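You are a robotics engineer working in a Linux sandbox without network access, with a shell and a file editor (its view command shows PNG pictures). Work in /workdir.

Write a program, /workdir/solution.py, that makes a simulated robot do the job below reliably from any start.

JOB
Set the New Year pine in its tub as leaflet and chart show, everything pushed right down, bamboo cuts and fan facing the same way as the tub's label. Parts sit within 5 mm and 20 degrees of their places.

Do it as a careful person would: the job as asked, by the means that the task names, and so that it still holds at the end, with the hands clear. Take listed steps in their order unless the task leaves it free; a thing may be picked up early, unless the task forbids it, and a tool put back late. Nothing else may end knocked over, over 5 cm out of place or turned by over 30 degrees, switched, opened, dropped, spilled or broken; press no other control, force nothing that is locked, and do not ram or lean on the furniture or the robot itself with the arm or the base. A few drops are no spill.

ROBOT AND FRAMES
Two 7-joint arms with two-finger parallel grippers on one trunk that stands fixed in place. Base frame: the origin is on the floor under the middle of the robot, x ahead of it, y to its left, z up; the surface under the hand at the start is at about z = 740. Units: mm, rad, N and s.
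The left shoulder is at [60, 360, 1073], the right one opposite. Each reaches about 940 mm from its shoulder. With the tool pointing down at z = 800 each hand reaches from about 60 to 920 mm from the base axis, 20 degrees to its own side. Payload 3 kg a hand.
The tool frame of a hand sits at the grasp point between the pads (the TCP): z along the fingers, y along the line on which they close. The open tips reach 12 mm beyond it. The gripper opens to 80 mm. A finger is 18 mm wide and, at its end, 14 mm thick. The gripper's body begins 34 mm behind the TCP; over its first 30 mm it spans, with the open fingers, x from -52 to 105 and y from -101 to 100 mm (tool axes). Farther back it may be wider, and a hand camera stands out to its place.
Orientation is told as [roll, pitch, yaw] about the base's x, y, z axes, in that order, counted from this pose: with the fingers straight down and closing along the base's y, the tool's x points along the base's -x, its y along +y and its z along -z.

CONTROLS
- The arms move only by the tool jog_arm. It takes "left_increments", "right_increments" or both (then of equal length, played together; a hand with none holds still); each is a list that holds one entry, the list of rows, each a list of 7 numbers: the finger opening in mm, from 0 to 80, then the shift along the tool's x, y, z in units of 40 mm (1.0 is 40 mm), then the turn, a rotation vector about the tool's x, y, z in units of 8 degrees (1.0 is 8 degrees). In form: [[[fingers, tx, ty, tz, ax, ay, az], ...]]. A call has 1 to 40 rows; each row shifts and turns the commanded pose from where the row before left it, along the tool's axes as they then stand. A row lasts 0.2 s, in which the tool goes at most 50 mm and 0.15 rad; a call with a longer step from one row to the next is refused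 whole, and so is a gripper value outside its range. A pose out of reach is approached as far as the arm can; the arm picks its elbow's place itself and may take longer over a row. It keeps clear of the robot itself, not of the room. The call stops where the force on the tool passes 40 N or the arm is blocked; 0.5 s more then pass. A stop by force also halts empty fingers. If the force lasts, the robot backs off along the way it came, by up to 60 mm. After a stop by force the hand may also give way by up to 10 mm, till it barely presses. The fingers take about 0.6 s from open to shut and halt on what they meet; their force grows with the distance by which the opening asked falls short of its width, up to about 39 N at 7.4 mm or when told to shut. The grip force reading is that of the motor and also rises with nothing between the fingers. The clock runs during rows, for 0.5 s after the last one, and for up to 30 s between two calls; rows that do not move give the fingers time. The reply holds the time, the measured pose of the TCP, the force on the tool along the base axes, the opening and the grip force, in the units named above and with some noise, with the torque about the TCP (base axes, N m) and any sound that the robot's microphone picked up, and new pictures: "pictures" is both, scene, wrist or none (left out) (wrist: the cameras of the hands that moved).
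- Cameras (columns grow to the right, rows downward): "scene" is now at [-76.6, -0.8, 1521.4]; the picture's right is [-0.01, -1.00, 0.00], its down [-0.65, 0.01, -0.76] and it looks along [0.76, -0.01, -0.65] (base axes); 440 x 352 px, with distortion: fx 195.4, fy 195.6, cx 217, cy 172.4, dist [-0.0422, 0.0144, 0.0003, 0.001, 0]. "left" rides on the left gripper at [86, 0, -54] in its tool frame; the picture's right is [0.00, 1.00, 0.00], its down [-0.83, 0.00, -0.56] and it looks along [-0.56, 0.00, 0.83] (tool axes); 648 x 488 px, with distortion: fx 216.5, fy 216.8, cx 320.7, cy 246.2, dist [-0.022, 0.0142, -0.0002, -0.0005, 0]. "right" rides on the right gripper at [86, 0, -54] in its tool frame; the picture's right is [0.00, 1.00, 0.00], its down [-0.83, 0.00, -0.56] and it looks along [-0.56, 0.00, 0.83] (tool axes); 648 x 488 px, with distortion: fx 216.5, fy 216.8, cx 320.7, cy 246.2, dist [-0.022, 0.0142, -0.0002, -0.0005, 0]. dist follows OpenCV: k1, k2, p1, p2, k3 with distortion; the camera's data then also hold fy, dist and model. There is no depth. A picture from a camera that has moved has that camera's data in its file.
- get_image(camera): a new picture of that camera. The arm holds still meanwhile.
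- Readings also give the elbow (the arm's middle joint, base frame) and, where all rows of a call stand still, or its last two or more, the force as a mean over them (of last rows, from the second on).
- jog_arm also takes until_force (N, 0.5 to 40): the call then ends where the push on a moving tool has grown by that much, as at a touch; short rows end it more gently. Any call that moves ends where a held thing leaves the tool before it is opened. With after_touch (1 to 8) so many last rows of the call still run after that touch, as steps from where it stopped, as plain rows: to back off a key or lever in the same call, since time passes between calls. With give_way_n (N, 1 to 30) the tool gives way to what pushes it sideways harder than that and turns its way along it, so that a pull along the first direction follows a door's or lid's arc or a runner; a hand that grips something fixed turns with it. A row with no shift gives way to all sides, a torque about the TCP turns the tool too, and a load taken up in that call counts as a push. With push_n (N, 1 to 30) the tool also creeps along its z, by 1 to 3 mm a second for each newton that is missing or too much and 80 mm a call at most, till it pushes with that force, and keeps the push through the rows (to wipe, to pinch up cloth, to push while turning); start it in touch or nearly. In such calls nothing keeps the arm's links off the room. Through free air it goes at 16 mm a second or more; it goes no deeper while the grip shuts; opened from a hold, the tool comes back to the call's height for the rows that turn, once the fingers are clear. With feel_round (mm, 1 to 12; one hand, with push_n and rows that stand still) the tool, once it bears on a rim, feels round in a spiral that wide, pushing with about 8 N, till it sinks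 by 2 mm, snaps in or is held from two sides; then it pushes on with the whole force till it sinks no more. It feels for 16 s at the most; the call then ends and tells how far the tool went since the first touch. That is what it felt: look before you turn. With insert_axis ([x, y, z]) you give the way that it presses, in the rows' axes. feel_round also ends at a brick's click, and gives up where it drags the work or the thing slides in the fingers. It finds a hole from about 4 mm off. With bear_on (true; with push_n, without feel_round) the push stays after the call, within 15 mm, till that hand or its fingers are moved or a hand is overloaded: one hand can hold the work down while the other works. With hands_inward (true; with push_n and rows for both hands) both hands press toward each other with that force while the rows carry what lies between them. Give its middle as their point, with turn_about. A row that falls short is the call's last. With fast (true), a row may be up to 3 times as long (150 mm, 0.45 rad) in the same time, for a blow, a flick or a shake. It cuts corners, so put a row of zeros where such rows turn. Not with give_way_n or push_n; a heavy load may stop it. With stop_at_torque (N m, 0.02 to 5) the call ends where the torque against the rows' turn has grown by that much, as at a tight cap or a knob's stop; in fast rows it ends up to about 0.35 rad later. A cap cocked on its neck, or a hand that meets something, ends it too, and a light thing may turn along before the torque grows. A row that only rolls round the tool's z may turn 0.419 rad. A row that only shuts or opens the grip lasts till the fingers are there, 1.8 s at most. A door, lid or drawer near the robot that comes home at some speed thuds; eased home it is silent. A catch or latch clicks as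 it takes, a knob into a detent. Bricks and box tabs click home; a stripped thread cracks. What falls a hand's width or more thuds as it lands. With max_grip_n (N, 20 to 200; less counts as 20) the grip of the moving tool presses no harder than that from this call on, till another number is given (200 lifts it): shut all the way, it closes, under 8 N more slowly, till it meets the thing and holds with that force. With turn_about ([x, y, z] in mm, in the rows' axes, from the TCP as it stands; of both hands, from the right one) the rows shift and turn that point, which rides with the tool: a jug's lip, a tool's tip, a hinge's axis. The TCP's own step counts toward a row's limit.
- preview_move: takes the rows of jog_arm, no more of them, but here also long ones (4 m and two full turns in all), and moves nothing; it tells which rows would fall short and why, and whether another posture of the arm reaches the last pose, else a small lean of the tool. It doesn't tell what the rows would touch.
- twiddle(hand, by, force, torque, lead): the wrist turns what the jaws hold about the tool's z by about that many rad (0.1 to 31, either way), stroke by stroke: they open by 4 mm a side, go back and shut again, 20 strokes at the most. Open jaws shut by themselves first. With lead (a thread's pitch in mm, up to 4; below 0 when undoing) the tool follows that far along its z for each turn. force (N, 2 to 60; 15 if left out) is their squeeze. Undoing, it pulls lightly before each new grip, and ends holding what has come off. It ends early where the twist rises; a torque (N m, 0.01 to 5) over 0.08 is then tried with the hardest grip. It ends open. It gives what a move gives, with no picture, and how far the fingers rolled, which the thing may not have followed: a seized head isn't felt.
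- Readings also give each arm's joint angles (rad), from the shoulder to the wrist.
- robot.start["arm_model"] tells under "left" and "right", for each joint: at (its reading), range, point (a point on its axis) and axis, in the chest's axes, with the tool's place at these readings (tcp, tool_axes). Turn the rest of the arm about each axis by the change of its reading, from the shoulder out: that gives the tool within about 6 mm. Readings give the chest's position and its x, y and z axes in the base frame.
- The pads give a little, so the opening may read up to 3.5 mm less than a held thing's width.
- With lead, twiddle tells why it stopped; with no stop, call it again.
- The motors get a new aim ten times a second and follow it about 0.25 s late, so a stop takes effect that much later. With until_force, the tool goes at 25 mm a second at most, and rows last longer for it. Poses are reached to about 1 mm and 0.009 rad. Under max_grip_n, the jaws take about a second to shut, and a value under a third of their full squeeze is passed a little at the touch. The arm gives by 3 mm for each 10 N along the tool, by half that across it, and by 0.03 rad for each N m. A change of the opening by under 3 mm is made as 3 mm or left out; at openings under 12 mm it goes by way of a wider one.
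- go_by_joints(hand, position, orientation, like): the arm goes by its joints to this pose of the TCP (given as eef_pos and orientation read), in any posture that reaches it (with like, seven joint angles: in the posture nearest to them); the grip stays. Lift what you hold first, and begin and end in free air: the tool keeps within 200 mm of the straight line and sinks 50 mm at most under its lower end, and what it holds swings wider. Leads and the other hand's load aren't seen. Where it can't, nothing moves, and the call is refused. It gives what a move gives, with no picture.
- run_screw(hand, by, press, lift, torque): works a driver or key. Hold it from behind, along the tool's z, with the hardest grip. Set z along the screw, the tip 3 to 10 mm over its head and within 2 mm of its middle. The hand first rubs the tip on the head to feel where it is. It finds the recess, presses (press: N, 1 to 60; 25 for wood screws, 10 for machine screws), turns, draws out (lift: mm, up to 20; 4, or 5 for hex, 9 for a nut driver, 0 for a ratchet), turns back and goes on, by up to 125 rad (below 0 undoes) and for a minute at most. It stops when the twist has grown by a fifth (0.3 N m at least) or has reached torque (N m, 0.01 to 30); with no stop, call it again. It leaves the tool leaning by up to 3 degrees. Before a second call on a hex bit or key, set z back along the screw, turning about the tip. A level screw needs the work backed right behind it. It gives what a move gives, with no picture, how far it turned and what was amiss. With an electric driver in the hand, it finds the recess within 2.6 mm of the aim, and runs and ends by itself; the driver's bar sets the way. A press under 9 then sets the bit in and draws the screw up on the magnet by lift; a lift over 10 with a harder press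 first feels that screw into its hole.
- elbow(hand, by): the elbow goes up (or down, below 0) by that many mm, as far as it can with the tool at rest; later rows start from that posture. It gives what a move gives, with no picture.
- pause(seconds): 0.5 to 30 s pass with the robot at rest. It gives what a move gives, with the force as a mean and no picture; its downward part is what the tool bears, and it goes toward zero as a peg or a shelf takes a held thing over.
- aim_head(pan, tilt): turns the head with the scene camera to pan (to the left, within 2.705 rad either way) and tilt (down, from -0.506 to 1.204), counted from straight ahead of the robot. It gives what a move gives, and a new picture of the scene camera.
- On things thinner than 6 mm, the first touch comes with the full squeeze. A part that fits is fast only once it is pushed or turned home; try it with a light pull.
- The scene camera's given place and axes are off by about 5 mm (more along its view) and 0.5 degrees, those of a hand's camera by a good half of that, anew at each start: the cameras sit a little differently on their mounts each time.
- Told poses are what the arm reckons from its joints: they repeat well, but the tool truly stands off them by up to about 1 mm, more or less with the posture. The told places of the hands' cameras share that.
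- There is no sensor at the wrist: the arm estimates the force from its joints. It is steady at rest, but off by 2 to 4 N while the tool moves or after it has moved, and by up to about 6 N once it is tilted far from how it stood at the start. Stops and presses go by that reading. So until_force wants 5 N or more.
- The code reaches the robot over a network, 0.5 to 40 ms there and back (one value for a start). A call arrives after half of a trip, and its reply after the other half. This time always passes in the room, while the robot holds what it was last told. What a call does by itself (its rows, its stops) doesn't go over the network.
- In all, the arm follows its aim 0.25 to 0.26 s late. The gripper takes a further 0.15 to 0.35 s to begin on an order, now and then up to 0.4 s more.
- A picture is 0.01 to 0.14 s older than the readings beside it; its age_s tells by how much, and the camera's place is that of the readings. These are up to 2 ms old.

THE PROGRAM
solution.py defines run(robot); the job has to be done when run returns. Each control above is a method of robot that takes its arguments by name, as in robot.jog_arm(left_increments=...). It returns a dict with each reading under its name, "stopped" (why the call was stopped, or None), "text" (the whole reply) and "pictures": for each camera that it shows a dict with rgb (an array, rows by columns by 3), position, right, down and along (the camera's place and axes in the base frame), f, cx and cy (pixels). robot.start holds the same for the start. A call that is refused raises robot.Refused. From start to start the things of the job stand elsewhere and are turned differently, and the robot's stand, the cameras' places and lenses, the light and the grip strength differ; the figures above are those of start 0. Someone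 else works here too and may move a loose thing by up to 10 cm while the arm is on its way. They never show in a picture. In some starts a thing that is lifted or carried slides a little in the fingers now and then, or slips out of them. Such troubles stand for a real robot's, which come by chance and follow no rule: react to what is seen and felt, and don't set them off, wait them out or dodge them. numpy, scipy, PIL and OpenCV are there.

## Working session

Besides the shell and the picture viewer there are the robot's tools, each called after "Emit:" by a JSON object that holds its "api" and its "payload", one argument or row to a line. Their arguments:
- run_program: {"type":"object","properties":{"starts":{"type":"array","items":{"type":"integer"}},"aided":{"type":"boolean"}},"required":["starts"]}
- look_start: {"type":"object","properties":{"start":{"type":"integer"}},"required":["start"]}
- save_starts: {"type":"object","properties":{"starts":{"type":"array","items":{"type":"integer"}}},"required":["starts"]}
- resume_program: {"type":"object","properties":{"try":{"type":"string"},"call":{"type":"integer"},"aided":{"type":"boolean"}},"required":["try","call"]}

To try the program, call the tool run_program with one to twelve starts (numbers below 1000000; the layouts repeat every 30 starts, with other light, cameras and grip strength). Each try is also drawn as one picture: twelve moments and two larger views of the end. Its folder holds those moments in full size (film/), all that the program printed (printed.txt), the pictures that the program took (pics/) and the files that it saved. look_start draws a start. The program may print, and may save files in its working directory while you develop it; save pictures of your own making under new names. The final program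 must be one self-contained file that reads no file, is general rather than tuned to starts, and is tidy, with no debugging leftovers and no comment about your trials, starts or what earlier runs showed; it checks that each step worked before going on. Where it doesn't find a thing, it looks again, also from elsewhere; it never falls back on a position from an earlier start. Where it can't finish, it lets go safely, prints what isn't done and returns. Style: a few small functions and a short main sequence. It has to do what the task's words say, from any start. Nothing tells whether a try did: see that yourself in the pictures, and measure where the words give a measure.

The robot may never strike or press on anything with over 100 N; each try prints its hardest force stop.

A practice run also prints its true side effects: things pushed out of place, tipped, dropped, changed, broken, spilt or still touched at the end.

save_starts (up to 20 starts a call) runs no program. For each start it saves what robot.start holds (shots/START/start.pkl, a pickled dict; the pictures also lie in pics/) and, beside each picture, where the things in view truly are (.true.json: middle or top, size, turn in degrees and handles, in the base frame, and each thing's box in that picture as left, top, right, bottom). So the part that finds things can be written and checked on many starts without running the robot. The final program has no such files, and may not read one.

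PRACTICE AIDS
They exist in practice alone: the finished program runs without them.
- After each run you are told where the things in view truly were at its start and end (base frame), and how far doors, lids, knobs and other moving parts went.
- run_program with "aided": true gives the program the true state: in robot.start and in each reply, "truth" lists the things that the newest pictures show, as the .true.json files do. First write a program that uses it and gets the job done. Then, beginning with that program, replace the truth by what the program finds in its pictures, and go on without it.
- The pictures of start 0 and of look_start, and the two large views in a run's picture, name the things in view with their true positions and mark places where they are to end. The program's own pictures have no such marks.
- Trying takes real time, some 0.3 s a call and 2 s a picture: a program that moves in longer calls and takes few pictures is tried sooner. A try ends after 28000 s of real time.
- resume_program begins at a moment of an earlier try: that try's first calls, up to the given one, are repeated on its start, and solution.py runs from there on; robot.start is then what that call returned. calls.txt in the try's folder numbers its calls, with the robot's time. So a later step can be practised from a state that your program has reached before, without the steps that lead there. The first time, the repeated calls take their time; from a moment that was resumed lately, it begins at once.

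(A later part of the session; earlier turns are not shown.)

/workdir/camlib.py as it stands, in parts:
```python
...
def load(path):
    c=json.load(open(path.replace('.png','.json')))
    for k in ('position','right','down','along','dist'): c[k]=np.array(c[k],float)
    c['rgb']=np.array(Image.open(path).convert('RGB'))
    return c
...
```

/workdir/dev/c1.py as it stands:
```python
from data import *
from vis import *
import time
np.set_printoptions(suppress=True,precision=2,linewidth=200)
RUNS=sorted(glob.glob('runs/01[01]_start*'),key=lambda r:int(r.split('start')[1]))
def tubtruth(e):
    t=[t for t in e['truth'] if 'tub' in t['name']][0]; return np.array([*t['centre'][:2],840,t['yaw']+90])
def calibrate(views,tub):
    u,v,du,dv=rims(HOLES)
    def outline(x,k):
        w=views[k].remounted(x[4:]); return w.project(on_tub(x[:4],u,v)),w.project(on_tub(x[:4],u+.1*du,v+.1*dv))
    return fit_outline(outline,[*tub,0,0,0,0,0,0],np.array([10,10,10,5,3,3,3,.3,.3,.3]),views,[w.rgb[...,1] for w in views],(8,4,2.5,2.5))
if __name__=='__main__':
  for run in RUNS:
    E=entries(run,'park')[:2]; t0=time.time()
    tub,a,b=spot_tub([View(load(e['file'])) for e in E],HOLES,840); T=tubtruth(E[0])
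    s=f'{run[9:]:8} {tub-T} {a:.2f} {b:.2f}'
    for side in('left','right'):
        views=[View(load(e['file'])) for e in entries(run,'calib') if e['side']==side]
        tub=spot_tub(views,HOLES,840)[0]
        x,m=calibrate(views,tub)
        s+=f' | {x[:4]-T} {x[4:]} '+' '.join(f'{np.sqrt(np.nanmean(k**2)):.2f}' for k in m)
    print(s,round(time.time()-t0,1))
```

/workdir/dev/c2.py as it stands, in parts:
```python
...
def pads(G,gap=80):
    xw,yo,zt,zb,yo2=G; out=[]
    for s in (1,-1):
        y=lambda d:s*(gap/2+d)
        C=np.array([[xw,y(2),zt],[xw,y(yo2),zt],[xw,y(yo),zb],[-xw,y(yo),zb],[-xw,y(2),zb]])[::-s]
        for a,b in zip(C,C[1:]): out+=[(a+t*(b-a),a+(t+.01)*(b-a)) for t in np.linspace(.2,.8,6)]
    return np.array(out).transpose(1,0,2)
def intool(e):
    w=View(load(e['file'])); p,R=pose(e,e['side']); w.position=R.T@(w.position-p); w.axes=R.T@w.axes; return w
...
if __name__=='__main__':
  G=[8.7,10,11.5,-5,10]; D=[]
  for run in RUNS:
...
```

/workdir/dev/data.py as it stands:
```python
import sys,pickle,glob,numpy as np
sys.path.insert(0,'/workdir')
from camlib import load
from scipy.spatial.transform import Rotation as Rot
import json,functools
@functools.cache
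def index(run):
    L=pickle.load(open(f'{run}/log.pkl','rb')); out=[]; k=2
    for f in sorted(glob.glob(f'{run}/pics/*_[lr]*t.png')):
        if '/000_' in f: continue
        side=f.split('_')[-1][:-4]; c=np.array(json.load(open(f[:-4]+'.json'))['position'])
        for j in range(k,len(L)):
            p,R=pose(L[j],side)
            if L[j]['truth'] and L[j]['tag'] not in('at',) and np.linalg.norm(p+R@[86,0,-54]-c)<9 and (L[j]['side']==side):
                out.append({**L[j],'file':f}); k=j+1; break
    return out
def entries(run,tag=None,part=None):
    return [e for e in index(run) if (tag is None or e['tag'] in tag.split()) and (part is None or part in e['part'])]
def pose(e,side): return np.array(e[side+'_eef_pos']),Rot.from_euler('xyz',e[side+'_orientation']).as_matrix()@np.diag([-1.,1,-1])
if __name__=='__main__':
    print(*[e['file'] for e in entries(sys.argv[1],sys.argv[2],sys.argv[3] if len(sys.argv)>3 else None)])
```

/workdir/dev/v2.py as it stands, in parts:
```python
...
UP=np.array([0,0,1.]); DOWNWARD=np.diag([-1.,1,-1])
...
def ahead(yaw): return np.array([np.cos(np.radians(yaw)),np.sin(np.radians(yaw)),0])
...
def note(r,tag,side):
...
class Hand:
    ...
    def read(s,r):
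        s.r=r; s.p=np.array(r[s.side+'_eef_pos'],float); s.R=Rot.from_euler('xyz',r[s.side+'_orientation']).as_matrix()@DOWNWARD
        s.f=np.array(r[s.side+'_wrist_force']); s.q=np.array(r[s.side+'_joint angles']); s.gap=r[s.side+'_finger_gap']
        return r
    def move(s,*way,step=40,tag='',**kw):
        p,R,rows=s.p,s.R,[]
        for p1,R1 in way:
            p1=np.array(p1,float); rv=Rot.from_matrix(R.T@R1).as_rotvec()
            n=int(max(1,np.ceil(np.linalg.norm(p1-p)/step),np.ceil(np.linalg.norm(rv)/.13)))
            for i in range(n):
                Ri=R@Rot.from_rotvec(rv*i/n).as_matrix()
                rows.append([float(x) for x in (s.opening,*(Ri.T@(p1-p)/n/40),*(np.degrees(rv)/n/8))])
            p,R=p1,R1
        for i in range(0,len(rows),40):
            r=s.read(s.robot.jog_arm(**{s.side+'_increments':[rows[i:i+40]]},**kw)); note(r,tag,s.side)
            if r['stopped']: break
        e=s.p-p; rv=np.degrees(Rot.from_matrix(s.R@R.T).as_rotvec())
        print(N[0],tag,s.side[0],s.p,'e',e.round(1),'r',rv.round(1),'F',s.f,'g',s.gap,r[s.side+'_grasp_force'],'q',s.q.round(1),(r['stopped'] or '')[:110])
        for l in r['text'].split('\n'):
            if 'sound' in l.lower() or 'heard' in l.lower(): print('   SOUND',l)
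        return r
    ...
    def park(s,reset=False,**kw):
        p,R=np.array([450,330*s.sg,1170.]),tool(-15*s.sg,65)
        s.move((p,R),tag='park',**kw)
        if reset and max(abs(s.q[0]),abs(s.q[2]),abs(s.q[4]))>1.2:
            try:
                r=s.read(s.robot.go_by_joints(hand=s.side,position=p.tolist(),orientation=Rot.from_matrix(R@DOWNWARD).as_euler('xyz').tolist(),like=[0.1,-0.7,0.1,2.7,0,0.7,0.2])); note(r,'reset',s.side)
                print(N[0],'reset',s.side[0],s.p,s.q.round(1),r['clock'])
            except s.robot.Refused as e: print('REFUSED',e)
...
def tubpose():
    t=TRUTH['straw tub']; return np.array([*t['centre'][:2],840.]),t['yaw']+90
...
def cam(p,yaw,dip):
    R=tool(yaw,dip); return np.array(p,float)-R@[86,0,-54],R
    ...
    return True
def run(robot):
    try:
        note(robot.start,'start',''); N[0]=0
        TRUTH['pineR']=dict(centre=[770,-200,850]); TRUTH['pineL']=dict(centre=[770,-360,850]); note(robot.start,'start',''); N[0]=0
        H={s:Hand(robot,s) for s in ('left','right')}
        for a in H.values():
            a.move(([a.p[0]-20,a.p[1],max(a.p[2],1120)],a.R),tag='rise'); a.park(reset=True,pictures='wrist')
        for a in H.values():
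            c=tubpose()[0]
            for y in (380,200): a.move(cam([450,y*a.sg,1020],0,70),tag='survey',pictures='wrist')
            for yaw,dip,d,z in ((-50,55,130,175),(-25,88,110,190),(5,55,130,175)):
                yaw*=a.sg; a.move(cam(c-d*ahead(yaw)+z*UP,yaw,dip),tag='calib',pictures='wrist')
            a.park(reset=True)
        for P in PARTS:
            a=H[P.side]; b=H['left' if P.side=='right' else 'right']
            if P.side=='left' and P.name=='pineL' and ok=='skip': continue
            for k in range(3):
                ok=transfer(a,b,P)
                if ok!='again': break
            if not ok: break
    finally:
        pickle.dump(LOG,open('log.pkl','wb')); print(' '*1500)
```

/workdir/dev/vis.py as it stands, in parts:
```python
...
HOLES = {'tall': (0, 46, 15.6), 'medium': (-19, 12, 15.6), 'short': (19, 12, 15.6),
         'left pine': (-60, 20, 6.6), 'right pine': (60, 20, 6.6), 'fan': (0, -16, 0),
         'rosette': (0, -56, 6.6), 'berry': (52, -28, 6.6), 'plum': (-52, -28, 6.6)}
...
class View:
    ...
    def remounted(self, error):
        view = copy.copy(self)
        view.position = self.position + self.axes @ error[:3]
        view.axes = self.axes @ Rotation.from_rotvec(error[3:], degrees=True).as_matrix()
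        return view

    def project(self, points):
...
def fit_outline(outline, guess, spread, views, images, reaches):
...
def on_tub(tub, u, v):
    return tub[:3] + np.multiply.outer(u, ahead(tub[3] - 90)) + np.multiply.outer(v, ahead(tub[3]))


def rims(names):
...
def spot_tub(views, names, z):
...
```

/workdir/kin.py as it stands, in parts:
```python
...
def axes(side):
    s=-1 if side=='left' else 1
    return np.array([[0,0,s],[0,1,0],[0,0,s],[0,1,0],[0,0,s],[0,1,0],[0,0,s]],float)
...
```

View /workdir/v.png

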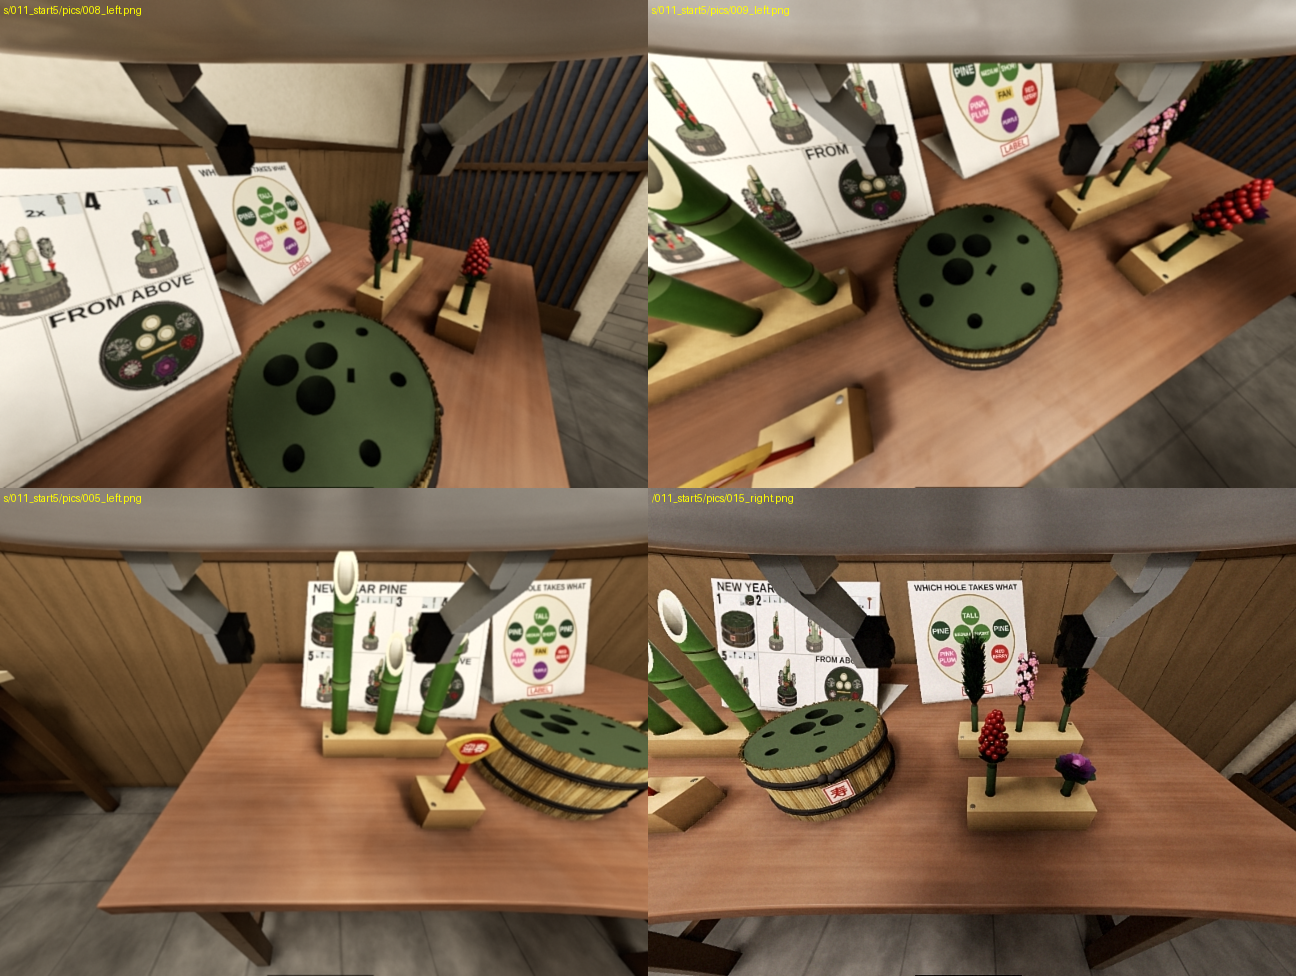

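```bash
cd /workdir && sed -i 's/\[::-s\]/[::s]/' dev/c2.py && time python dev/c2.py
```

```text
start1 l [ 2.04 -2.92  0.45  0.09  0.17  0.23] [ 1.72 -4.83  1.04 -0.17  0.01  0.28] [  nan -1.64  0.07 -0.03 -0.09  1.67 -0.04   nan]
start1 r [-1.7  -1.17  0.74 -0.05  0.19  0.4 ] [-2.55 -1.64  3.72 -0.4   0.35  0.46] [ 1.66 -1.86  0.01  0.16 -0.02 -0.01 -2.01  1.59]
start2 l [-0.48 -1.09 -6.09 -0.1  -0.07  0.03] [-0.84  1.9  -4.51 -0.05  0.1   0.12] [ 0.14   nan -0.06  1.02  0.22 -0.06   nan  0.79]
start2 r [ 0.45 -0.63 -0.14 -0.15  0.05  0.07] [-1.21 -0.99  2.15 -0.3   0.18  0.29] [ 0.18   nan -0.09  0.38  0.54 -0.09   nan  0.22]
start3 l [ 0.2  -0.6  -3.79 -0.05 -0.   -0.02] [ 0.19  1.69 -2.21 -0.56  0.16 -0.07] [ 1.69 -1.88  0.01  0.04  0.03  0.   -2.    1.66]
start3 r [ 1.78 -1.48 -2.26 -0.1   0.07 -0.03] [ 1.13  1.36  0.89  0.16  0.24 -0.09] [ 0.24   nan -0.09  0.29  0.69 -0.09   nan  0.2 ]
start4 l [ 0.23 -3.58  0.46 -0.06 -0.02 -0.13] [ 0.81 -1.17  2.45 -0.1  -0.12 -0.27] [ 0.2    nan -0.07  0.73  0.95 -0.06   nan  0.08]
start4 r [-1.03 -1.17 -2.66 -0.06 -0.02  0.08] [-1.93 -0.19  0.49 -0.2   0.32  0.18] [ 0.07   nan -0.06  1.11  0.14 -0.04   nan  1.09]
start5 l [ 3.43 -4.67 -7.04  0.03  0.04 -0.06] [ 3.96 -4.3  -5.66 -0.34 -0.29  0.26] [ 1.48 -1.92  0.02  0.03  0.04  0.01 -2.    1.58]
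start5 r [-0.42 -1.88 -6.34 -0.11  0.04  0.11] [ 0.02 -0.26 -3.17  0.12  0.13 -0.05] [ 0.17   nan -0.08  0.48  0.35 -0.08   nan  0.32]
start6 l [ 1.2  -4.05 -1.14 -0.08 -0.09 -0.21] [ 2.06 -1.47  0.99 -0.25  0.   -0.46] [ 0.18   nan -0.1   0.18  0.41 -0.07   nan  0.15]
start6 r [-1.42  1.91  3.16 -0.14 -0.06 -0.03] [-2.18  3.17  6.16  0.17  0.14 -0.07] [ 0.13   nan -0.08  0.74  0.48 -0.09   nan  0.29]
start7 l [-0.62 -2.16 -8.85  0.    0.06  0.17] [ 0.1  -0.42 -7.3  -0.02  0.    0.25] [ 1.42 -1.89 -0.01  0.09  0.01 -0.   -2.04  1.53]
start7 r [ 0.79  0.04 -3.73 -0.05  0.37  0.92] [-3.26 -1.43 -7.14 -0.04  0.07  0.2 ] [  nan -1.53  0.03  0.17 -1.58   nan -0.06  0.42]
start8 l [ 1.55 -2.04 -5.87 -0.03 -0.05 -0.14] [ 0.71 -0.11 -3.36 -0.26  0.25 -0.18] [ 1.63 -1.92 -0.01  0.03  0.09 -0.02   nan  1.47]
start8 r [ 3.99  4.1  -0.02 -0.1   0.17  0.08] [ 4.13  3.14  2.06 -0.54  0.75 -0.17] [ 1.46   nan -0.04  0.11  0.05 -0.04   nan  1.7 ]
start9 l [ 0.36 -3.51 -0.72 -0.06 -0.06 -0.16] [ 0.95 -1.42  0.46 -0.28  0.3  -0.61] [ 0.87   nan -0.09  0.16  0.73 -0.06   nan  0.22]
start9 r [-0.45  2.65 -0.04 -0.14 -0.07 -0.08] [-1.04  4.22  3.16 -0.02  0.04  0.06] [ 0.1    nan -0.06  1.18  0.85 -0.05   nan  0.14]
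start10 l [ 0.02 -3.74 -4.43 -0.05 -0.07  0.06] [ 0.34 -1.33 -1.68  0.03  0.09  0.16] [ 0.08   nan -0.07  1.11  0.64 -0.06   nan  0.22]
start10 r [ 1.65 -2.42  3.53 -0.06  0.12 -0.04] [ 0.73 -1.21  6.11  0.01  0.33 -0.22] [ 0.23   nan -0.08  0.38  1.15 -0.07   nan  0.07]
start11 l [-1.55 -1.92  8.13 -0.08 -0.09 -0.01] [-1.44  0.31  9.55 -0.13  0.06 -0.34] [ 0.09   nan -0.06  1.01  0.81 -0.05   nan  0.17]
start11 r [ 2.56 -5.09 -3.59 -0.03  0.13 -0.14] [ 2.54 -3.03  0.16 -0.11  0.13 -0.22] [ 0.27   nan -0.04  0.48  1.46 -0.05   nan  0.03]
start12 l [-3.26 -1.81 -3.25 -0.11 -0.12  0.05] [-3.2   0.2  -0.93  0.09  0.19 -0.45] [ 0.2    nan -0.11  0.54  0.4  -0.08   nan  0.22]
start12 r [-1.68  2.39  1.14 -0.04  0.04  0.22] [ 1.66 -4.84  4.5   0.12  0.51  0.23] [  nan  0.59 -1.04  1.16 -1.23   nan -0.28 -0.37]
start13 l [ 0.81 -2.37 -0.52 -0.12  0.01 -0.08] [ 0.47  2.89  2.76 -0.04  0.17 -0.39] [ 0.28   nan -0.1   0.35  0.76 -0.09   nan  0.12]
start13 r [-2.82 -1.4  -1.26 -0.03  0.03  0.13] [-1.79 -0.58 -0.05  0.1   0.65 -0.11] [ 1.51 -1.94 -0.02  0.09  0.04 -0.02 -2.05  1.56]
start14 l [-2.1  -1.2   3.27 -0.05  0.    0.11] [-2.54  0.76  3.79 -0.07  0.13 -0.33] [ 1.72 -1.9  -0.02  0.1   0.06 -0.03   nan  1.37]
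start14 r [ 1.09 -0.01 -5.43 -0.06 -0.05 -0.13] [-0.16  0.16 -2.63  0.21  0.09  0.08] [ 1.5  -1.95 -0.01  0.03  0.13 -0.03   nan  1.31]/workdir/dev/c2.py:34: RuntimeWarning: Mean of empty slice
  print(run[9:],side[0],err,x[4:],np.nanmean(m[0].reshape(8,6),1))

real	0m16.391s
user	0m16.324s
sys	0m0.126s
```

```bash
cd /workdir && cat > dev/z3.py <<'E'
from c2 import *
tiles=[]
for run,side in (('runs/011_start8','left'),('runs/011_start5','left')):
    E=[e for e in entries(run,'calib survey park watch') if e['side']==side and e[side+'_finger_gap']>79]
    print(len(E))
    img=np.mean([load(e['file'])['rgb'] for e in E],0)
    own=intool(E[0]); views=[View(load(e['file'])) for e in entries(run,'calib') if e['side']==side]
    x,m=calibrate(views,spot_tub(views,HOLES,840)[0]); w=own.remounted(x[4:])
    row=[]
    for x0 in (190,385):
        y0,S=300,9
        im=cv2.resize((255*(img[y0:y0+70,x0:x0+70]/255.)**0.5).astype(np.uint8),None,fx=S,fy=S,interpolation=cv2.INTER_CUBIC)
        a,b=pads([8.7,10,11.5,-5,10]); px=(w.project(a)-[x0,y0]+.5)*S
        for q in px: cv2.circle(im,tuple(q.astype(int)),2,(0,255,255),-1)
        row.append(im)
    tiles.append(np.hstack(row))
cv2.imwrite('v.png',np.vstack(tiles)[...,::-1])
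E
python dev/z3.py
```

```text
6
6
```

View /workdir/v.png

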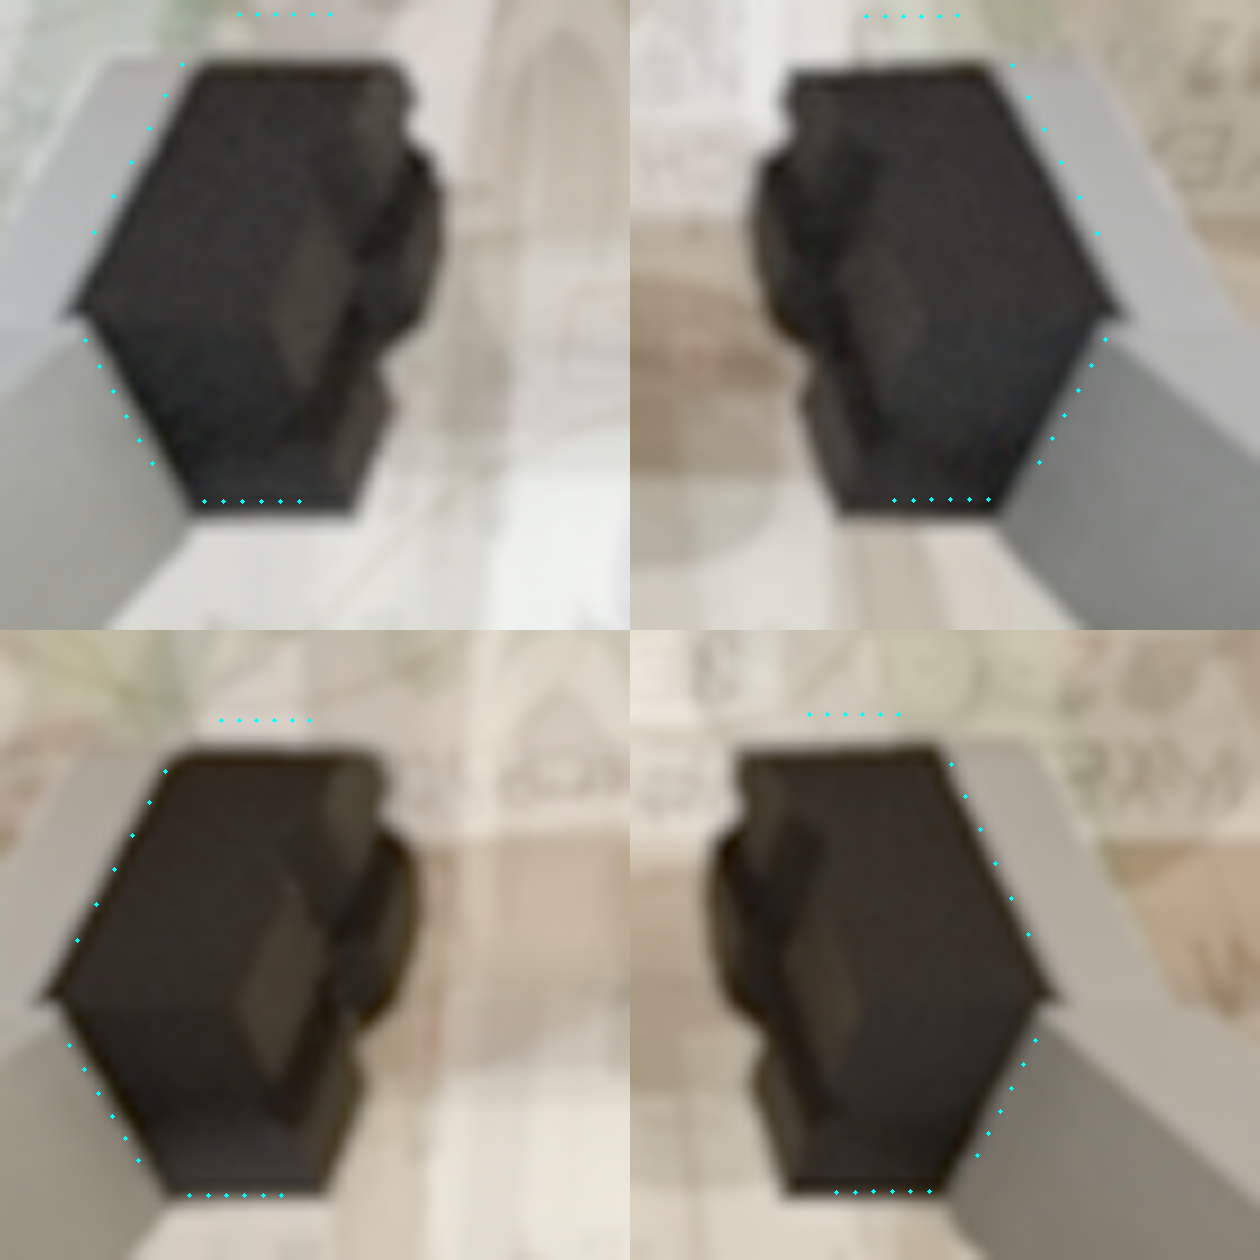

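```bash
cd /workdir && sed -i 's/G=\[8.7,10,11.5,-5,10\]/G=[8.7,9.7,8.5,-5.5,9.7]/' dev/c2.py && python dev/c2.py 2>/dev/null | cut -c1-170 && cat > dev/c3.py <<'E'
from c2 import *
D=pickle.load(open('dev/obs.pkl','rb'))
names=list(HOLES); H0=dict(HOLES)
def sethole(h):
    tv,mu,mv,pu,pv,fv,rv,bu,bv,rb,rs=h
    HOLES.update({'tall':(0,tv,rb),'medium':(-mu,mv,rb),'short':(mu,mv,rb),'left pine':(-pu,pv,rs),'right pine':(pu,pv,rs),'fan':(0,fv,0),'rosette':(0,rv,rs),'berry':(bu,bv,rs),'plum':(-bu,bv,rs)})
h0=np.array([46,19,12,60,20,-16,-56,52,-28,15.6,6.6]); g0=np.array([8.7,9.7,8.5,-5.5,9.7])
def res(x,split=False):
    G=x[:5]; sethole(x[5:16]); u,v,du,dv=rims(HOLES); a,b=pads(G); out=[]
    for k,(run,side,T,err,obs,poses) in enumerate(D):
        y=x[16+10*k:26+10*k]; tub=T+y[:4]; r=[]
        for j,(w,o,found,wt) in enumerate(obs):
            px=w.remounted(y[4:]).project(a if j==0 else on_tub(tub,u,v))
            r.append(wt*((px-found)*o).sum(1)*(2 if j==0 else 1))
        r.append(y/[.5,.5,.5,.5,3,3,5,.3,.3,.3]*.5); out.append(r)
    if split: return out
    return np.concatenate([np.concatenate(r) for r in out]+[(G-g0)*.1])
x0=np.r_[g0,h0,np.concatenate([np.r_[0,0,0,0,d[3]] for d in D])]
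n=len(res(x0)); S=lil_matrix((n,len(x0)),dtype=int); S[:,:16]=1; m=(n-5)//len(D)
for k in range(len(D)): S[k*m:(k+1)*m,16+10*k:26+10*k]=1
x=least_squares(res,x0,jac_sparsity=S,loss='soft_l1',f_scale=.4,max_nfev=25,x_scale='jac').x
print(x[:5],x[5:16])
R=res(x,True)
for k,d in enumerate(D): print(d[0][9:],d[1][0],x[16+10*k:26+10*k],np.array([np.sqrt(np.mean(r**2)) for r in R[k][:4]]))
E
time python dev/c3.py
```

```text
start1 l [ 1.6  -1.6   0.6   0.09  0.18  0.23] [ 1.72 -4.83  1.04 -0.17  0.01  0.28] [-0.07 -0.02  0.06 -1.64 -1.63 -0.04  0.07 -0.07]
start1 r [-1.4   0.87  1.66  0.04  0.05  0.26] [-2.55 -1.64  3.72 -0.4   0.35  0.46] [-0.61  0.08 -0.06 -1.34 -2.02 -0.08  0.13 -0.09]
start2 l [-0.62  1.65 -4.46 -0.03  0.03  0.21] [-0.84  1.9  -4.51 -0.05  0.1   0.12] [ 0.03 -0.08  0.06 -1.93 -2.06  0.1  -0.1   0.11]
start2 r [0.58 2.38 1.32 0.01 0.   0.07] [-1.21 -0.99  2.15 -0.3   0.18  0.29] [-0.25  0.23 -0.19   nan   nan -0.09  0.12 -0.1 ]
start3 l [ 0.25  1.36 -2.67 -0.03 -0.01 -0.01] [ 0.19  1.69 -2.21 -0.56  0.16 -0.07] [-0.04  0.01  0.   -1.74 -1.73  0.07 -0.05 -0.  ]
start3 r [ 1.84  1.52 -0.71  0.03  0.04 -0.05] [ 1.13  1.36  0.89  0.16  0.24 -0.09] [-0.1   0.11 -0.09   nan -2.27 -0.06  0.1  -0.14]
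start4 l [ 0.36 -0.48  2.05  0.07 -0.07 -0.14] [ 0.81 -1.17  2.45 -0.1  -0.12 -0.27] [-0.07  0.14 -0.1  -2.06   nan -0.06  0.07 -0.09]
start4 r [-0.95  1.55 -1.17  0.   -0.02  0.26] [-1.93 -0.19  0.49 -0.2   0.32  0.18] [-0.14  0.09 -0.09 -1.89   nan  0.03  0.02  0.09]
start5 l [ 3.36 -2.52 -5.85  0.06  0.07 -0.01] [ 3.96 -4.3  -5.66 -0.34 -0.29  0.26] [-0.03 -0.    0.02 -1.98 -1.8   0.03 -0.01 -0.02]
start5 r [-0.45  1.11 -4.68 -0.01  0.05  0.12] [ 0.02 -0.26 -3.17  0.12  0.13 -0.05] [-0.08  0.02 -0.01   nan   nan -0.02  0.03  0.01]
start6 l [ 0.97 -1.01  0.37  0.07  0.01 -0.17] [ 2.06 -1.47  0.99 -0.25  0.   -0.46] [-0.07  0.17 -0.1    nan -2.22 -0.15  0.2  -0.29]
start6 r [-1.39  4.79  4.61 -0.01 -0.07 -0.05] [-2.18  3.17  6.16  0.17  0.14 -0.07] [-0.18  0.16 -0.12 -2.2    nan -0.07  0.1  -0.14]
start7 l [-0.52 -0.09 -7.58  0.02  0.02  0.17] [ 0.1  -0.42 -7.3  -0.02  0.    0.25] [ 0.02 -0.14  0.12 -1.74 -1.78  0.15 -0.14  0.12]
start7 r [ 0.24  1.56 -3.94  0.03  0.04  0.08] [-3.26 -1.43 -7.14 -0.04  0.07  0.2 ] [-0.03 -0.13  0.8  -0.17 -0.13   nan  0.02 -0.05]
start8 l [ 1.45  0.07 -4.62 -0.01 -0.   -0.14] [ 0.71 -0.11 -3.36 -0.26  0.25 -0.18] [ 0.12 -0.12  0.09 -1.92 -1.77  0.11 -0.1   0.03]
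start8 r [ 3.94  6.12  1.12 -0.07  0.18  0.14] [ 4.13  3.14  2.06 -0.54  0.75 -0.17] [ 0.04 -0.17  0.15 -1.82 -1.76  0.08 -0.11  0.08]
start9 l [ 0.27 -0.7   0.68  0.07 -0.04 -0.28] [ 0.95 -1.42  0.46 -0.28  0.3  -0.61] [-0.15  0.18 -0.1    nan -2.11 -0.1   0.15 -0.34]
start9 r [-0.48  5.55  1.57 -0.06 -0.05 -0.09] [-1.04  4.22  3.16 -0.02  0.04  0.06] [-0.01  0.01 -0.01 -1.95 -2.13  0.02 -0.02 -0.02]
start10 l [-0.1  -0.71 -2.75  0.04 -0.01  0.07] [ 0.34 -1.33 -1.68  0.03  0.09  0.16] [-0.03  0.03 -0.01 -1.88 -2.22  0.02  0.02 -0.01]
start10 r [ 1.97  0.67  5.02  0.1  -0.02 -0.07] [ 0.73 -1.21  6.11  0.01  0.33 -0.22] [-0.42  0.26 -0.17 -2.22 -2.17 -0.09  0.17 -0.18]
start11 l [-1.62  1.15  9.55  0.1  -0.05 -0.  ] [-1.44  0.31  9.55 -0.13  0.06 -0.34] [-0.36  0.32 -0.18 -2.1  -2.22 -0.14  0.21 -0.37]
start11 r [ 2.81 -1.97 -1.92  0.07  0.02 -0.15] [ 2.54 -3.03  0.16 -0.11  0.13 -0.22] [-0.07  0.11 -0.08 -2.12 -1.83 -0.05  0.08 -0.15]
start12 l [-3.2   1.16 -1.65  0.01 -0.11  0.06] [-3.2   0.2  -0.93  0.09  0.19 -0.45] [-0.05  0.07 -0.06   nan   nan  0.01  0.   -0.  ]
start12 r [ 1.93 -3.8   2.8   0.15  0.14  0.2 ] [ 1.66 -4.84  4.5   0.12  0.51  0.23] [-0.61  0.21 -0.14 -2.17   nan -0.19  0.49 -0.22]
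start13 l [ 0.87  0.64  1.06  0.01 -0.   -0.05] [ 0.47  2.89  2.76 -0.04  0.17 -0.39] [-0.08  0.09 -0.08   nan -2.16 -0.05  0.06 -0.1 ]
start13 r [-2.57  0.76 -0.16  0.04 -0.07  0.14] [-1.79 -0.58 -0.05  0.1   0.65 -0.11] [-0.14  0.08 -0.07 -1.82 -1.96  0.06 -0.04  0.03]
start14 l [-2.05  1.06  4.37  0.05 -0.02  0.05] [-2.54  0.76  3.79 -0.07  0.13 -0.33] [-0.14  0.05  0.02 -1.86 -2.05 -0.02  0.03 -0.04]
start14 r [ 1.08  2.13 -4.26 -0.01 -0.06 -0.21] [-0.16  0.16 -2.63  0.21  0.09  0.08] [ 0.03 -0.05  0.06 -1.81 -1.87  0.06 -0.08  0.02]
[ 9.58  9.09  9.03 -4.79  8.91] [ 45.89  18.46  11.94  58.86  19.92 -15.98 -55.87  51.83 -27.96  15.6    6.7 ]
start1 l [-0.99  0.31 -0.53 -0.83  1.96 -2.06  1.69  0.14 -0.01  0.28] [0.51 0.34 0.43 0.39]
start1 r [ 0.72  0.21  0.31 -0.91 -1.46 -0.79  3.43 -0.7   0.11  0.35] [0.5  0.24 0.43 0.16]
start2 l [-0.4  -0.5  -0.07  0.78 -0.9   0.95 -3.3  -0.07  0.14  0.13] [0.4  0.23 0.43 0.19]
start2 r [-0.83 -1.61 -0.36  0.34  1.24  1.69  2.5   0.02 -0.33  0.08] [0.39 0.37 0.35 0.29]
start3 l [ 0.85 -0.52  1.75 -0.32 -0.34 -0.33 -1.09 -0.7   0.28 -0.02] [0.52 0.28 0.62 0.33]
start3 r [ 0.58  0.2   0.71 -0.24  1.54  0.26  0.8  -0.34  0.14 -0.15] [0.34 0.23 0.14 0.18]
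start4 l [-0.19  0.45  0.34  0.63  0.09 -1.32  3.29 -0.06  0.06 -0.19] [0.21 0.16 0.23 0.17]
start4 r [-0.2   0.65 -0.22  0.52 -1.63  0.27  0.36 -0.41  0.28  0.15] [0.31 0.27 0.36 0.23]
start5 l [-1.44  0.5  -0.8  -0.43  4.46 -3.18 -4.56 -0.01 -0.39  0.22] [0.36 0.19 0.26 0.17]
start5 r [ 0.28 -0.79  0.48 -0.15 -1.35  0.25 -3.25 -0.13  0.47  0.03] [0.44 0.24 0.22 0.24]
start6 l [ 0.66  0.7   0.46  0.24 -0.14 -2.21  1.74 -0.3   0.52 -0.29] [0.38 0.25 0.28 0.28]
start6 r [ 0.2  -0.01  0.69 -0.49 -1.64  3.79  5.92 -0.23  0.05 -0.11] [0.23 0.29 0.37 0.23]
start7 l [-0.64  0.31  0.21 -0.21 -0.71 -0.66 -6.41  0.01  0.15  0.31] [0.64 0.2  0.35 0.25]
start7 r [-0.47 -0.56 -0.36 -0.18 -0.77  0.19 -6.48  0.1  -0.45 -0.05] [5.17 0.28 0.19 0.24]
start8 l [ 0.36  0.96  0.64  0.49  1.01 -1.48 -3.02 -0.58  0.17 -0.23] [0.36 0.19 0.27 0.2 ]
start8 r [-0.87  1.27 -0.26  1.01  1.85  4.98  2.48 -0.36  1.2   0.01] [1.2  0.32 0.44 0.3 ]
start9 l [-0.17  1.16  0.27  0.12 -1.46 -1.41  1.71 -0.03  0.84 -0.41] [1.27 0.16 0.36 0.26]
start9 r [-0.22  0.16  0.32 -0.86 -0.34  4.23  3.03 -0.48 -0.1  -0.04] [0.31 0.24 0.25 0.19]
start10 l [ 0.18  0.2   0.27  0.56 -0.32 -1.69 -1.34 -0.19  0.17  0.18] [0.53 0.18 0.13 0.21]
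start10 r [ 0.62 -0.07  0.05  0.72  1.43 -0.09  6.18  0.04  0.17 -0.27] [0.59 0.23 0.23 0.18]
start11 l [-0.7   0.08  0.21  0.81 -2.51  0.35 10.67 -0.02  0.36 -0.23] [0.47 0.24 0.27 0.22]
start11 r [ 0.51  0.71  0.46  0.51  2.56 -3.63 -0.15 -0.61  0.1  -0.21] [0.24 0.21 0.28 0.19]
start12 l [-0.08  1.77 -0.83  0.79 -4.87  0.51 -0.33  0.    0.6  -0.29] [0.41 0.23 0.2  0.21]
start12 r [ 0.88  1.33  0.79 -0.2   1.19 -5.07  4.35 -0.28  0.52  0.28] [0.96 0.3  0.25 0.31]
start13 l [ 1.44 -1.71  1.48  0.8  -0.12 -1.41  2.87 -0.86  0.39 -0.3 ] [0.47 0.45 0.46 0.28]
start13 r [-0.85  1.68  0.06  0.73 -4.99  0.76  0.82  0.35  1.28  0.15] [2.04 0.38 0.38 0.33]
start14 l [-1.72 -1.42  0.21  0.19 -2.93  0.64  5.38  0.15  0.33 -0.21] [0.59 0.36 0.49 0.21]
start14 r [ 0.21 -0.65 -1.29 -0.13  1.62  1.5  -2.97 -0.03 -0.29 -0.11] [0.42 0.35 0.5  0.2 ]
real	0m6.463s
user	0m8.676s
sys	0m0.107s
```

```bash
cd /workdir && cat runs/011_start5/pics/008_left.json; echo; python - <<'E'
import re
s=open('dev/v2.py').read()
i=s.index('def run(robot):')
s=s[:i].replace("print(N[0],tag,","(lambda *a:0)(N[0],tag,")+'''
def run(robot):
    out=[]
    H={s:Hand(robot,s) for s in ('left','right')}
    TRUTH['pineR']=dict(centre=[770,-200,850]); TRUTH['pineL']=dict(centre=[770,-360,850]); note(robot.start,'start','')
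    for a in H.values():
        a.move(([a.p[0]-20,a.p[1],max(a.p[2],1120)],a.R),tag='rise'); a.park(reset=True)
    c=tubpose()[0]
    for a in H.values():
        for yaw,dip,d,z in ((-50,55,130,175),(-25,88,110,190),(5,55,130,175),(30,55,130,175),(20,80,130,190),(0,45,200,130),(-30,40,150,200),(-60,70,200,250),(0,65,260,220),(-20,60,90,220)):
            yaw*=a.sg; r=a.move(cam(c-d*ahead(yaw)+z*UP,yaw,dip),tag='calib',pictures='wrist')
            r1=robot.pause(seconds=1)
            r2=robot.get_image(camera=a.side)
            for q in (r,r2):
                p=q['pictures'][a.side]; p['rgb']=np.asarray(p['rgb'],np.uint8)
            out.append((a.side,r,r1,r2))
        a.park(reset=True)
    pickle.dump((out,TRUTH,{k:v for k,v in robot.start.items() if k!='pictures'}),open('cal.pkl','wb')); print(' '*1500)
'''
open('solution.py','w').write(s)
E
```

```text
{"position": [617.4, 127.1, 1015.6], "right": [0.769, 0.6392, 0.0045], "down": [0.2247, -0.2769, 0.9343], "along": [0.5984, -0.7175, -0.3565], "f": 216.5, "cx": 320.7, "cy": 246.2, "fy": 216.8, "dist": [-0.022, 0.0142, -0.0002, -0.0005, 0], "model": "radial", "age_s": 0.041}
```

Emit:
{"api": "run_program", "payload": {
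  "starts": [13,14,8],
  "aided": true
}}

```text
start 13: the program ran to its end; ended at 81 s after 66 calls; force stops 0; side effects: none; picture: runs/012_start13/film.png
truly, at the start (base frame, mm): straw tub middle [717.0, -18.0, 790.0], turned -101.0 degrees; tall bamboo middle [770.0, 360.0, 898.0], turned -90.0 degrees; medium bamboo middle [770.0, 200.0, 873.0], turned -90.0 degrees; short bamboo middle [770.0, 280.0, 850.0], turned -90.0 degrees; pine sprig middle [772.0, -199.0, 851.0], turned -90.0 degrees; pine sprig middle [770.0, -358.0, 851.0], turned -90.0 degrees; gold fan middle [629.0, 220.0, 815.0], turned -90.0 degrees; plum blossom sprig middle [770.0, -280.0, 839.0], turned -90.0 degrees; red berry sprig middle [630.0, -220.0, 829.0], turned -90.0 degrees; purple rosette middle [630.0, -320.0, 796.0], turned -90.0 degrees
truly, at the end (base frame, mm): straw tub middle [717.0, -18.0, 790.0], turned -101.0 degrees; tall bamboo middle [770.0, 360.0, 898.0], turned -90.0 degrees; medium bamboo middle [770.0, 200.0, 873.0], turned -90.0 degrees; short bamboo middle [770.0, 280.0, 850.0], turned -90.0 degrees; pine sprig middle [772.0, -199.0, 851.0], turned -90.0 degrees; pine sprig middle [770.0, -358.0, 851.0], turned -90.0 degrees; gold fan middle [629.0, 220.0, 815.0], turned -90.0 degrees; plum blossom sprig middle [770.0, -280.0, 839.0], turned -90.0 degrees; red berry sprig middle [630.0, -220.0, 829.0], turned -90.0 degrees; purple rosette middle [630.0, -320.0, 796.0], turned -90.0 degrees

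start 14: the program ran to its end; ended at 78 s after 66 calls; force stops 0; side effects: none; picture: runs/012_start14/film.png
truly, at the start (base frame, mm): straw tub middle [703.0, -1.0, 790.0], turned -85.0 degrees; tall bamboo middle [770.0, 360.0, 898.0], turned -90.0 degrees; medium bamboo middle [770.0, 200.0, 873.0], turned -90.0 degrees; short bamboo middle [770.0, 280.0, 850.0], turned -90.0 degrees; pine sprig middle [772.0, -199.0, 851.0], turned -90.0 degrees; pine sprig middle [770.0, -358.0, 851.0], turned -90.0 degrees; gold fan middle [629.0, 220.0, 815.0], turned -90.0 degrees; plum blossom sprig middle [770.0, -280.0, 839.0], turned -90.0 degrees; red berry sprig middle [630.0, -220.0, 829.0], turned -90.0 degrees; purple rosette middle [630.0, -320.0, 796.0], turned -90.0 degrees
truly, at the end (base frame, mm): straw tub middle [703.0, -1.0, 790.0], turned -85.0 degrees; tall bamboo middle [770.0, 360.0, 898.0], turned -90.0 degrees; medium bamboo middle [770.0, 200.0, 873.0], turned -90.0 degrees; short bamboo middle [770.0, 280.0, 850.0], turned -90.0 degrees; pine sprig middle [772.0, -199.0, 851.0], turned -90.0 degrees; pine sprig middle [770.0, -358.0, 851.0], turned -90.0 degrees; gold fan middle [629.0, 220.0, 815.0], turned -90.0 degrees; plum blossom sprig middle [770.0, -280.0, 839.0], turned -90.0 degrees; red berry sprig middle [630.0, -220.0, 829.0], turned -90.0 degrees; purple rosette middle [630.0, -320.0, 796.0], turned -90.0 degrees

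start 8: the program ran to its end; ended at 82 s after 66 calls; force stops 0; side effects: none; picture: runs/012_start8/film.png
truly, at the start (base frame, mm): straw tub middle [736.0, -19.0, 790.0], turned -123.0 degrees; tall bamboo middle [770.0, 360.0, 898.0], turned -90.0 degrees; medium bamboo middle [770.0, 200.0, 873.0], turned -90.0 degrees; short bamboo middle [770.0, 280.0, 850.0], turned -90.0 degrees; pine sprig middle [772.0, -199.0, 851.0], turned -90.0 degrees; pine sprig middle [770.0, -358.0, 851.0], turned -90.0 degrees; gold fan middle [629.0, 220.0, 815.0], turned -90.0 degrees; plum blossom sprig middle [770.0, -280.0, 839.0], turned -90.0 degrees; red berry sprig middle [630.0, -220.0, 829.0], turned -90.0 degrees; purple rosette middle [630.0, -320.0, 796.0], turned -90.0 degrees
truly, at the end (base frame, mm): straw tub middle [736.0, -19.0, 790.0], turned -123.0 degrees; tall bamboo middle [770.0, 360.0, 898.0], turned -90.0 degrees; medium bamboo middle [770.0, 200.0, 873.0], turned -90.0 degrees; short bamboo middle [770.0, 280.0, 850.0], turned -90.0 degrees; pine sprig middle [772.0, -199.0, 851.0], turned -90.0 degrees; pine sprig middle [770.0, -358.0, 851.0], turned -90.0 degrees; gold fan middle [629.0, 220.0, 815.0], turned -90.0 degrees; plum blossom sprig middle [770.0, -280.0, 839.0], turned -90.0 degrees; red berry sprig middle [630.0, -220.0, 829.0], turned -90.0 degrees; purple rosette middle [630.0, -320.0, 796.0], turned -90.0 degrees
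```

```bash
cd /workdir && cat > dev/c4.py <<'E'
from c1 import *
for run in sorted(glob.glob('runs/012*')):
    out,TR,st=pickle.load(open(run+'/cal.pkl','rb')); t=TR['straw tub']; T=np.array([*t['centre'][:2],840,t['yaw']+90])
    u,v,du,dv=rims(HOLES)
    def single(w,tub):
        o=lambda x,k:(w.project(on_tub(x,u,v)),w.project(on_tub(x,u+.1*du,v+.1*dv)))
        return fit_outline(o,tub,np.array([10,10,10,5]),[w],[w.rgb[...,1]],(8,4,2.5,2.5))
    for side,r,r1,r2 in out[:10 if run.endswith('13') else 0]:
        a,b=View(r['pictures'][side]),View(r2['pictures'][side])
        xa,ma=single(a,T); xb,mb=single(b,T)
        p,R=pose(r,side); p1,R1=pose(r1,side)
        print(side[0],r['pictures'][side]['age_s'],'camshift',b.position-a.position,np.degrees(Rot.from_matrix(b.axes@a.axes.T).as_rotvec()),'tcp',p1-p,'tub',xa-T,xb-xa,f'{np.sqrt(np.nanmean(mb[0]**2)):.2f}',R1.T@(b.position-p1))
print(r2.keys())
E
python dev/c4.py
```

```text
l 0.109 camshift [ 0.1  0.  -0.9] [-0.11 -0.13  0.07] tcp [ 0.1  0.  -0.4] tub [-1.68 -0.29  2.38  0.36] [-0.06 -0.06 -2.26 -0.08] 0.51 [ 85.44   0.12 -54.35]
l 0.078 camshift [ 0.2  0.3 -0.3] [-0.03 -0.02 -0.12] tcp [ 0.2  0.1 -0.2] tub [-2.03 -1.99  2.31  0.21] [-0.1   0.56 -0.51  0.06] 0.36 [ 85.75   0.03 -54.92]
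l 0.09 camshift [-0.1 -0.4 -0.8] [ 0.02 -0.43 -0.15] tcp [-0.4 -0.6  0. ] tub [-2.04 -1.86 -0.71  0.33] [ 0.1  -0.79  0.42  0.08] 0.51 [ 85.45  -0.08 -54.36]
l 0.09 camshift [-0.6  0.3  0.3] [ 0.02 -0.07 -0.25] tcp [-0.2 -0.2  0.3] tub [-1.56 -2.91 -1.1   0.41] [ 0.12 -0.62  0.58  0.04] 0.54 [ 85.81  -0.51 -55.11]
l 0.09 camshift [ 0.7  0.6 -0.4] [ 0.14 -0.21  0.03] tcp [ 0.7  0.9 -0.2] tub [-1.9  -3.28  1.01  0.33] [-0.16 -0.07  0.18 -0.03] 0.35 [ 85.93  -0.59 -55.01]
l 0.092 camshift [-0.3 -0.1  0.1] [0.12 0.15 0.06] tcp [-0.2 -0.1  0. ] tub [-1.07 -2.14 -1.15  0.43] [-0.63 -0.3   0.34 -0.01] 0.31 [ 85.72  -0.41 -54.28]
l 0.084 camshift [-0.2 -0.2 -0.4] [-0.   -0.    0.02] tcp [-0.1 -0.2 -0.3] tub [-1.21 -1.86 -1.01  0.34] [ 0.04 -0.1  -0.32 -0.11] 0.53 [ 85.58  -0.22 -54.31]
l 0.086 camshift [-0.1  0.  -0.1] [-0.03 -0.02 -0.  ] tcp [0. 0. 0.] tub [-1.31  0.31  0.49  0.09] [ 0.01 -0.4   0.16  0.14] 0.23 [ 85.16   0.09 -54.93]
l 0.081 camshift [-0.2  0.   0.6] [ 0.01  0.14 -0.06] tcp [ 0.  -0.1  0.2] tub [-2.01 -2.12 -1.73  0.4 ] [ 0.48  0.12  1.14 -0.14] 0.18 [ 85.62  -0.59 -54.67]
l 0.093 camshift [-0.5 -0.6 -0.1] [ 0.03 -0.34 -0.09] tcp [-0.3 -0.5  0.4] tub [-1.51 -1.52 -0.52  0.39] [-1.06 -0.36  0.66 -0.05] 0.51 [ 85.62  -0.29 -54.56]
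dict_keys(['stopped', 'text', 'taken', 'truth', 'pictures'])
```

```bash
cd /workdir && cat > dev/c5.py <<'E'
from c1 import *
def runs():
  for run in sorted(glob.glob('runs/012*')):
    out,TR,st=pickle.load(open(run+'/cal.pkl','rb')); t=TR['straw tub']; T=np.array([*t['centre'][:2],840,t['yaw']+90])
    for side in('left','right'): yield run,side,T,[o[1:] for o in out if o[0]==side]
if __name__=='__main__':
  for run,side,T,O in list(runs())[:2]:
    print(run,side)
    for r,r1,r2 in O:
        b=View(r2['pictures'][side]); p,R=pose(r1,side)
        M=R.T@b.axes; M0=np.array([[0,1,0],[-.829,0,-.5592],[-.5592,0,.829]]).T
        e=Rot.from_matrix(M@M0.T).as_rotvec()
        print(R.T@(b.position-p),np.degrees(e),Rot.from_rotvec(-e).apply(R.T@(b.position-p)),r1[side+'_joint angles'])
E
python dev/c5.py
```

```text
runs/012_start13 left
[ 85.44   0.12 -54.35] [ 0.02 -0.3   0.  ] [ 85.16   0.1  -54.79] [0.11, 0.435, 0.429, 1.868, 0.201, 0.316, -0.595]
[ 85.75   0.03 -54.92] [ 0.09 -0.35  0.03] [ 85.42  -0.11 -55.45] [0.447, 0.658, 0.105, 1.36, -0.068, 1.089, 0.122]
[ 85.45  -0.08 -54.36] [ 0.09 -0.28 -0.04] [ 85.19  -0.1  -54.78] [0.81, 0.447, -0.265, 1.766, -0.545, 0.51, 1.105]
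[ 85.81  -0.51 -55.11] [ 0.02 -0.24 -0.08] [ 85.58  -0.41 -55.48] [0.93, 0.574, -0.344, 1.532, -0.508, 0.88, 1.478]
[ 85.93  -0.59 -55.01] [ 0.1  -0.24 -0.07] [ 85.69  -0.58 -55.37] [0.667, 0.6, -0.101, 1.44, -0.096, 1.002, 0.977]
[ 85.72  -0.41 -54.28] [ 0.04 -0.32 -0.06] [ 85.42  -0.37 -54.75] [1.072, 0.339, -0.506, 2.039, -1.1, 0.319, 1.627]
[ 85.58  -0.22 -54.31] [ 0.01 -0.35 -0.03] [ 85.24  -0.18 -54.84] [0.291, 0.283, 0.143, 2.051, -0.7, -0.068, 0.609]
[ 85.16   0.09 -54.93] [ 0.03 -0.31  0.02] [ 84.86   0.03 -55.39] [-0.51, 0.426, 1.025, 1.848, -0.222, 0.777, -0.492]
[ 85.62  -0.59 -54.67] [-0.01 -0.24 -0.11] [ 85.39  -0.42 -55.03] [-0.021, 0.162, 0.733, 2.073, -0.62, 0.695, 1.117]
[ 85.62  -0.29 -54.56] [ 0.02 -0.3  -0.01] [ 85.34  -0.29 -55.  ] [-0.044, 0.595, 0.698, 1.581, -0.737, 0.654, 0.613]
runs/012_start13 right
[ 86.91   0.66 -53.29] [ 0.1  -0.22 -0.06] [ 86.7    0.66 -53.64] [0.469, 0.363, -0.002, 1.894, 0.644, 0.386, -0.942]
[ 86.41   0.68 -53.  ] [ 0.1  -0.2  -0.07] [ 86.23   0.69 -53.3 ] [0.712, 0.613, -0.297, 1.461, 0.194, 1.056, -0.063]
[ 87.51   0.75 -53.73] [ 0.1  -0.27 -0.06] [ 87.26   0.75 -54.13] [1.203, 0.487, -0.738, 1.88, -0.143, 0.403, 0.806]
[ 87.63   0.19 -53.68] [ 0.07 -0.32 -0.06] [ 87.33   0.21 -54.17] [1.307, 0.66, -0.86, 1.658, -0.101, 0.754, 1.222]
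[ 87.31   0.49 -53.21] [ 0.05 -0.24 -0.02] [ 87.09   0.47 -53.57] [0.991, 0.6, -0.557, 1.55, 0.208, 0.956, 0.768]
[ 87.09   0.58 -53.94] [ 0.06 -0.22 -0.03] [ 86.88   0.57 -54.27] [1.616, 0.508, -1.115, 2.211, -0.419, 0.051, 1.122]
[ 87.07   0.74 -53.74] [-0.   -0.21 -0.08] [ 86.87   0.87 -54.05] [0.215, 0.237, 0.192, 2.142, -0.49, -0.112, 0.377]
[ 86.59   0.74 -53.22] [ 0.04 -0.15 -0.03] [ 86.45   0.75 -53.44] [-0.639, 0.41, 1.096, 1.892, -0.206, 0.782, -0.553]
[ 87.35   0.59 -53.62] [ 0.01 -0.21 -0.03] [ 87.15   0.63 -53.94] [-0.222, 0.087, 0.867, 2.168, -0.572, 0.63, 1.051]
[ 87.4    0.88 -53.38] [ 0.13 -0.23 -0.04] [ 87.18   0.82 -53.74] [-0.19, 0.569, 0.796, 1.667, -0.768, 0.634, 0.604]
```

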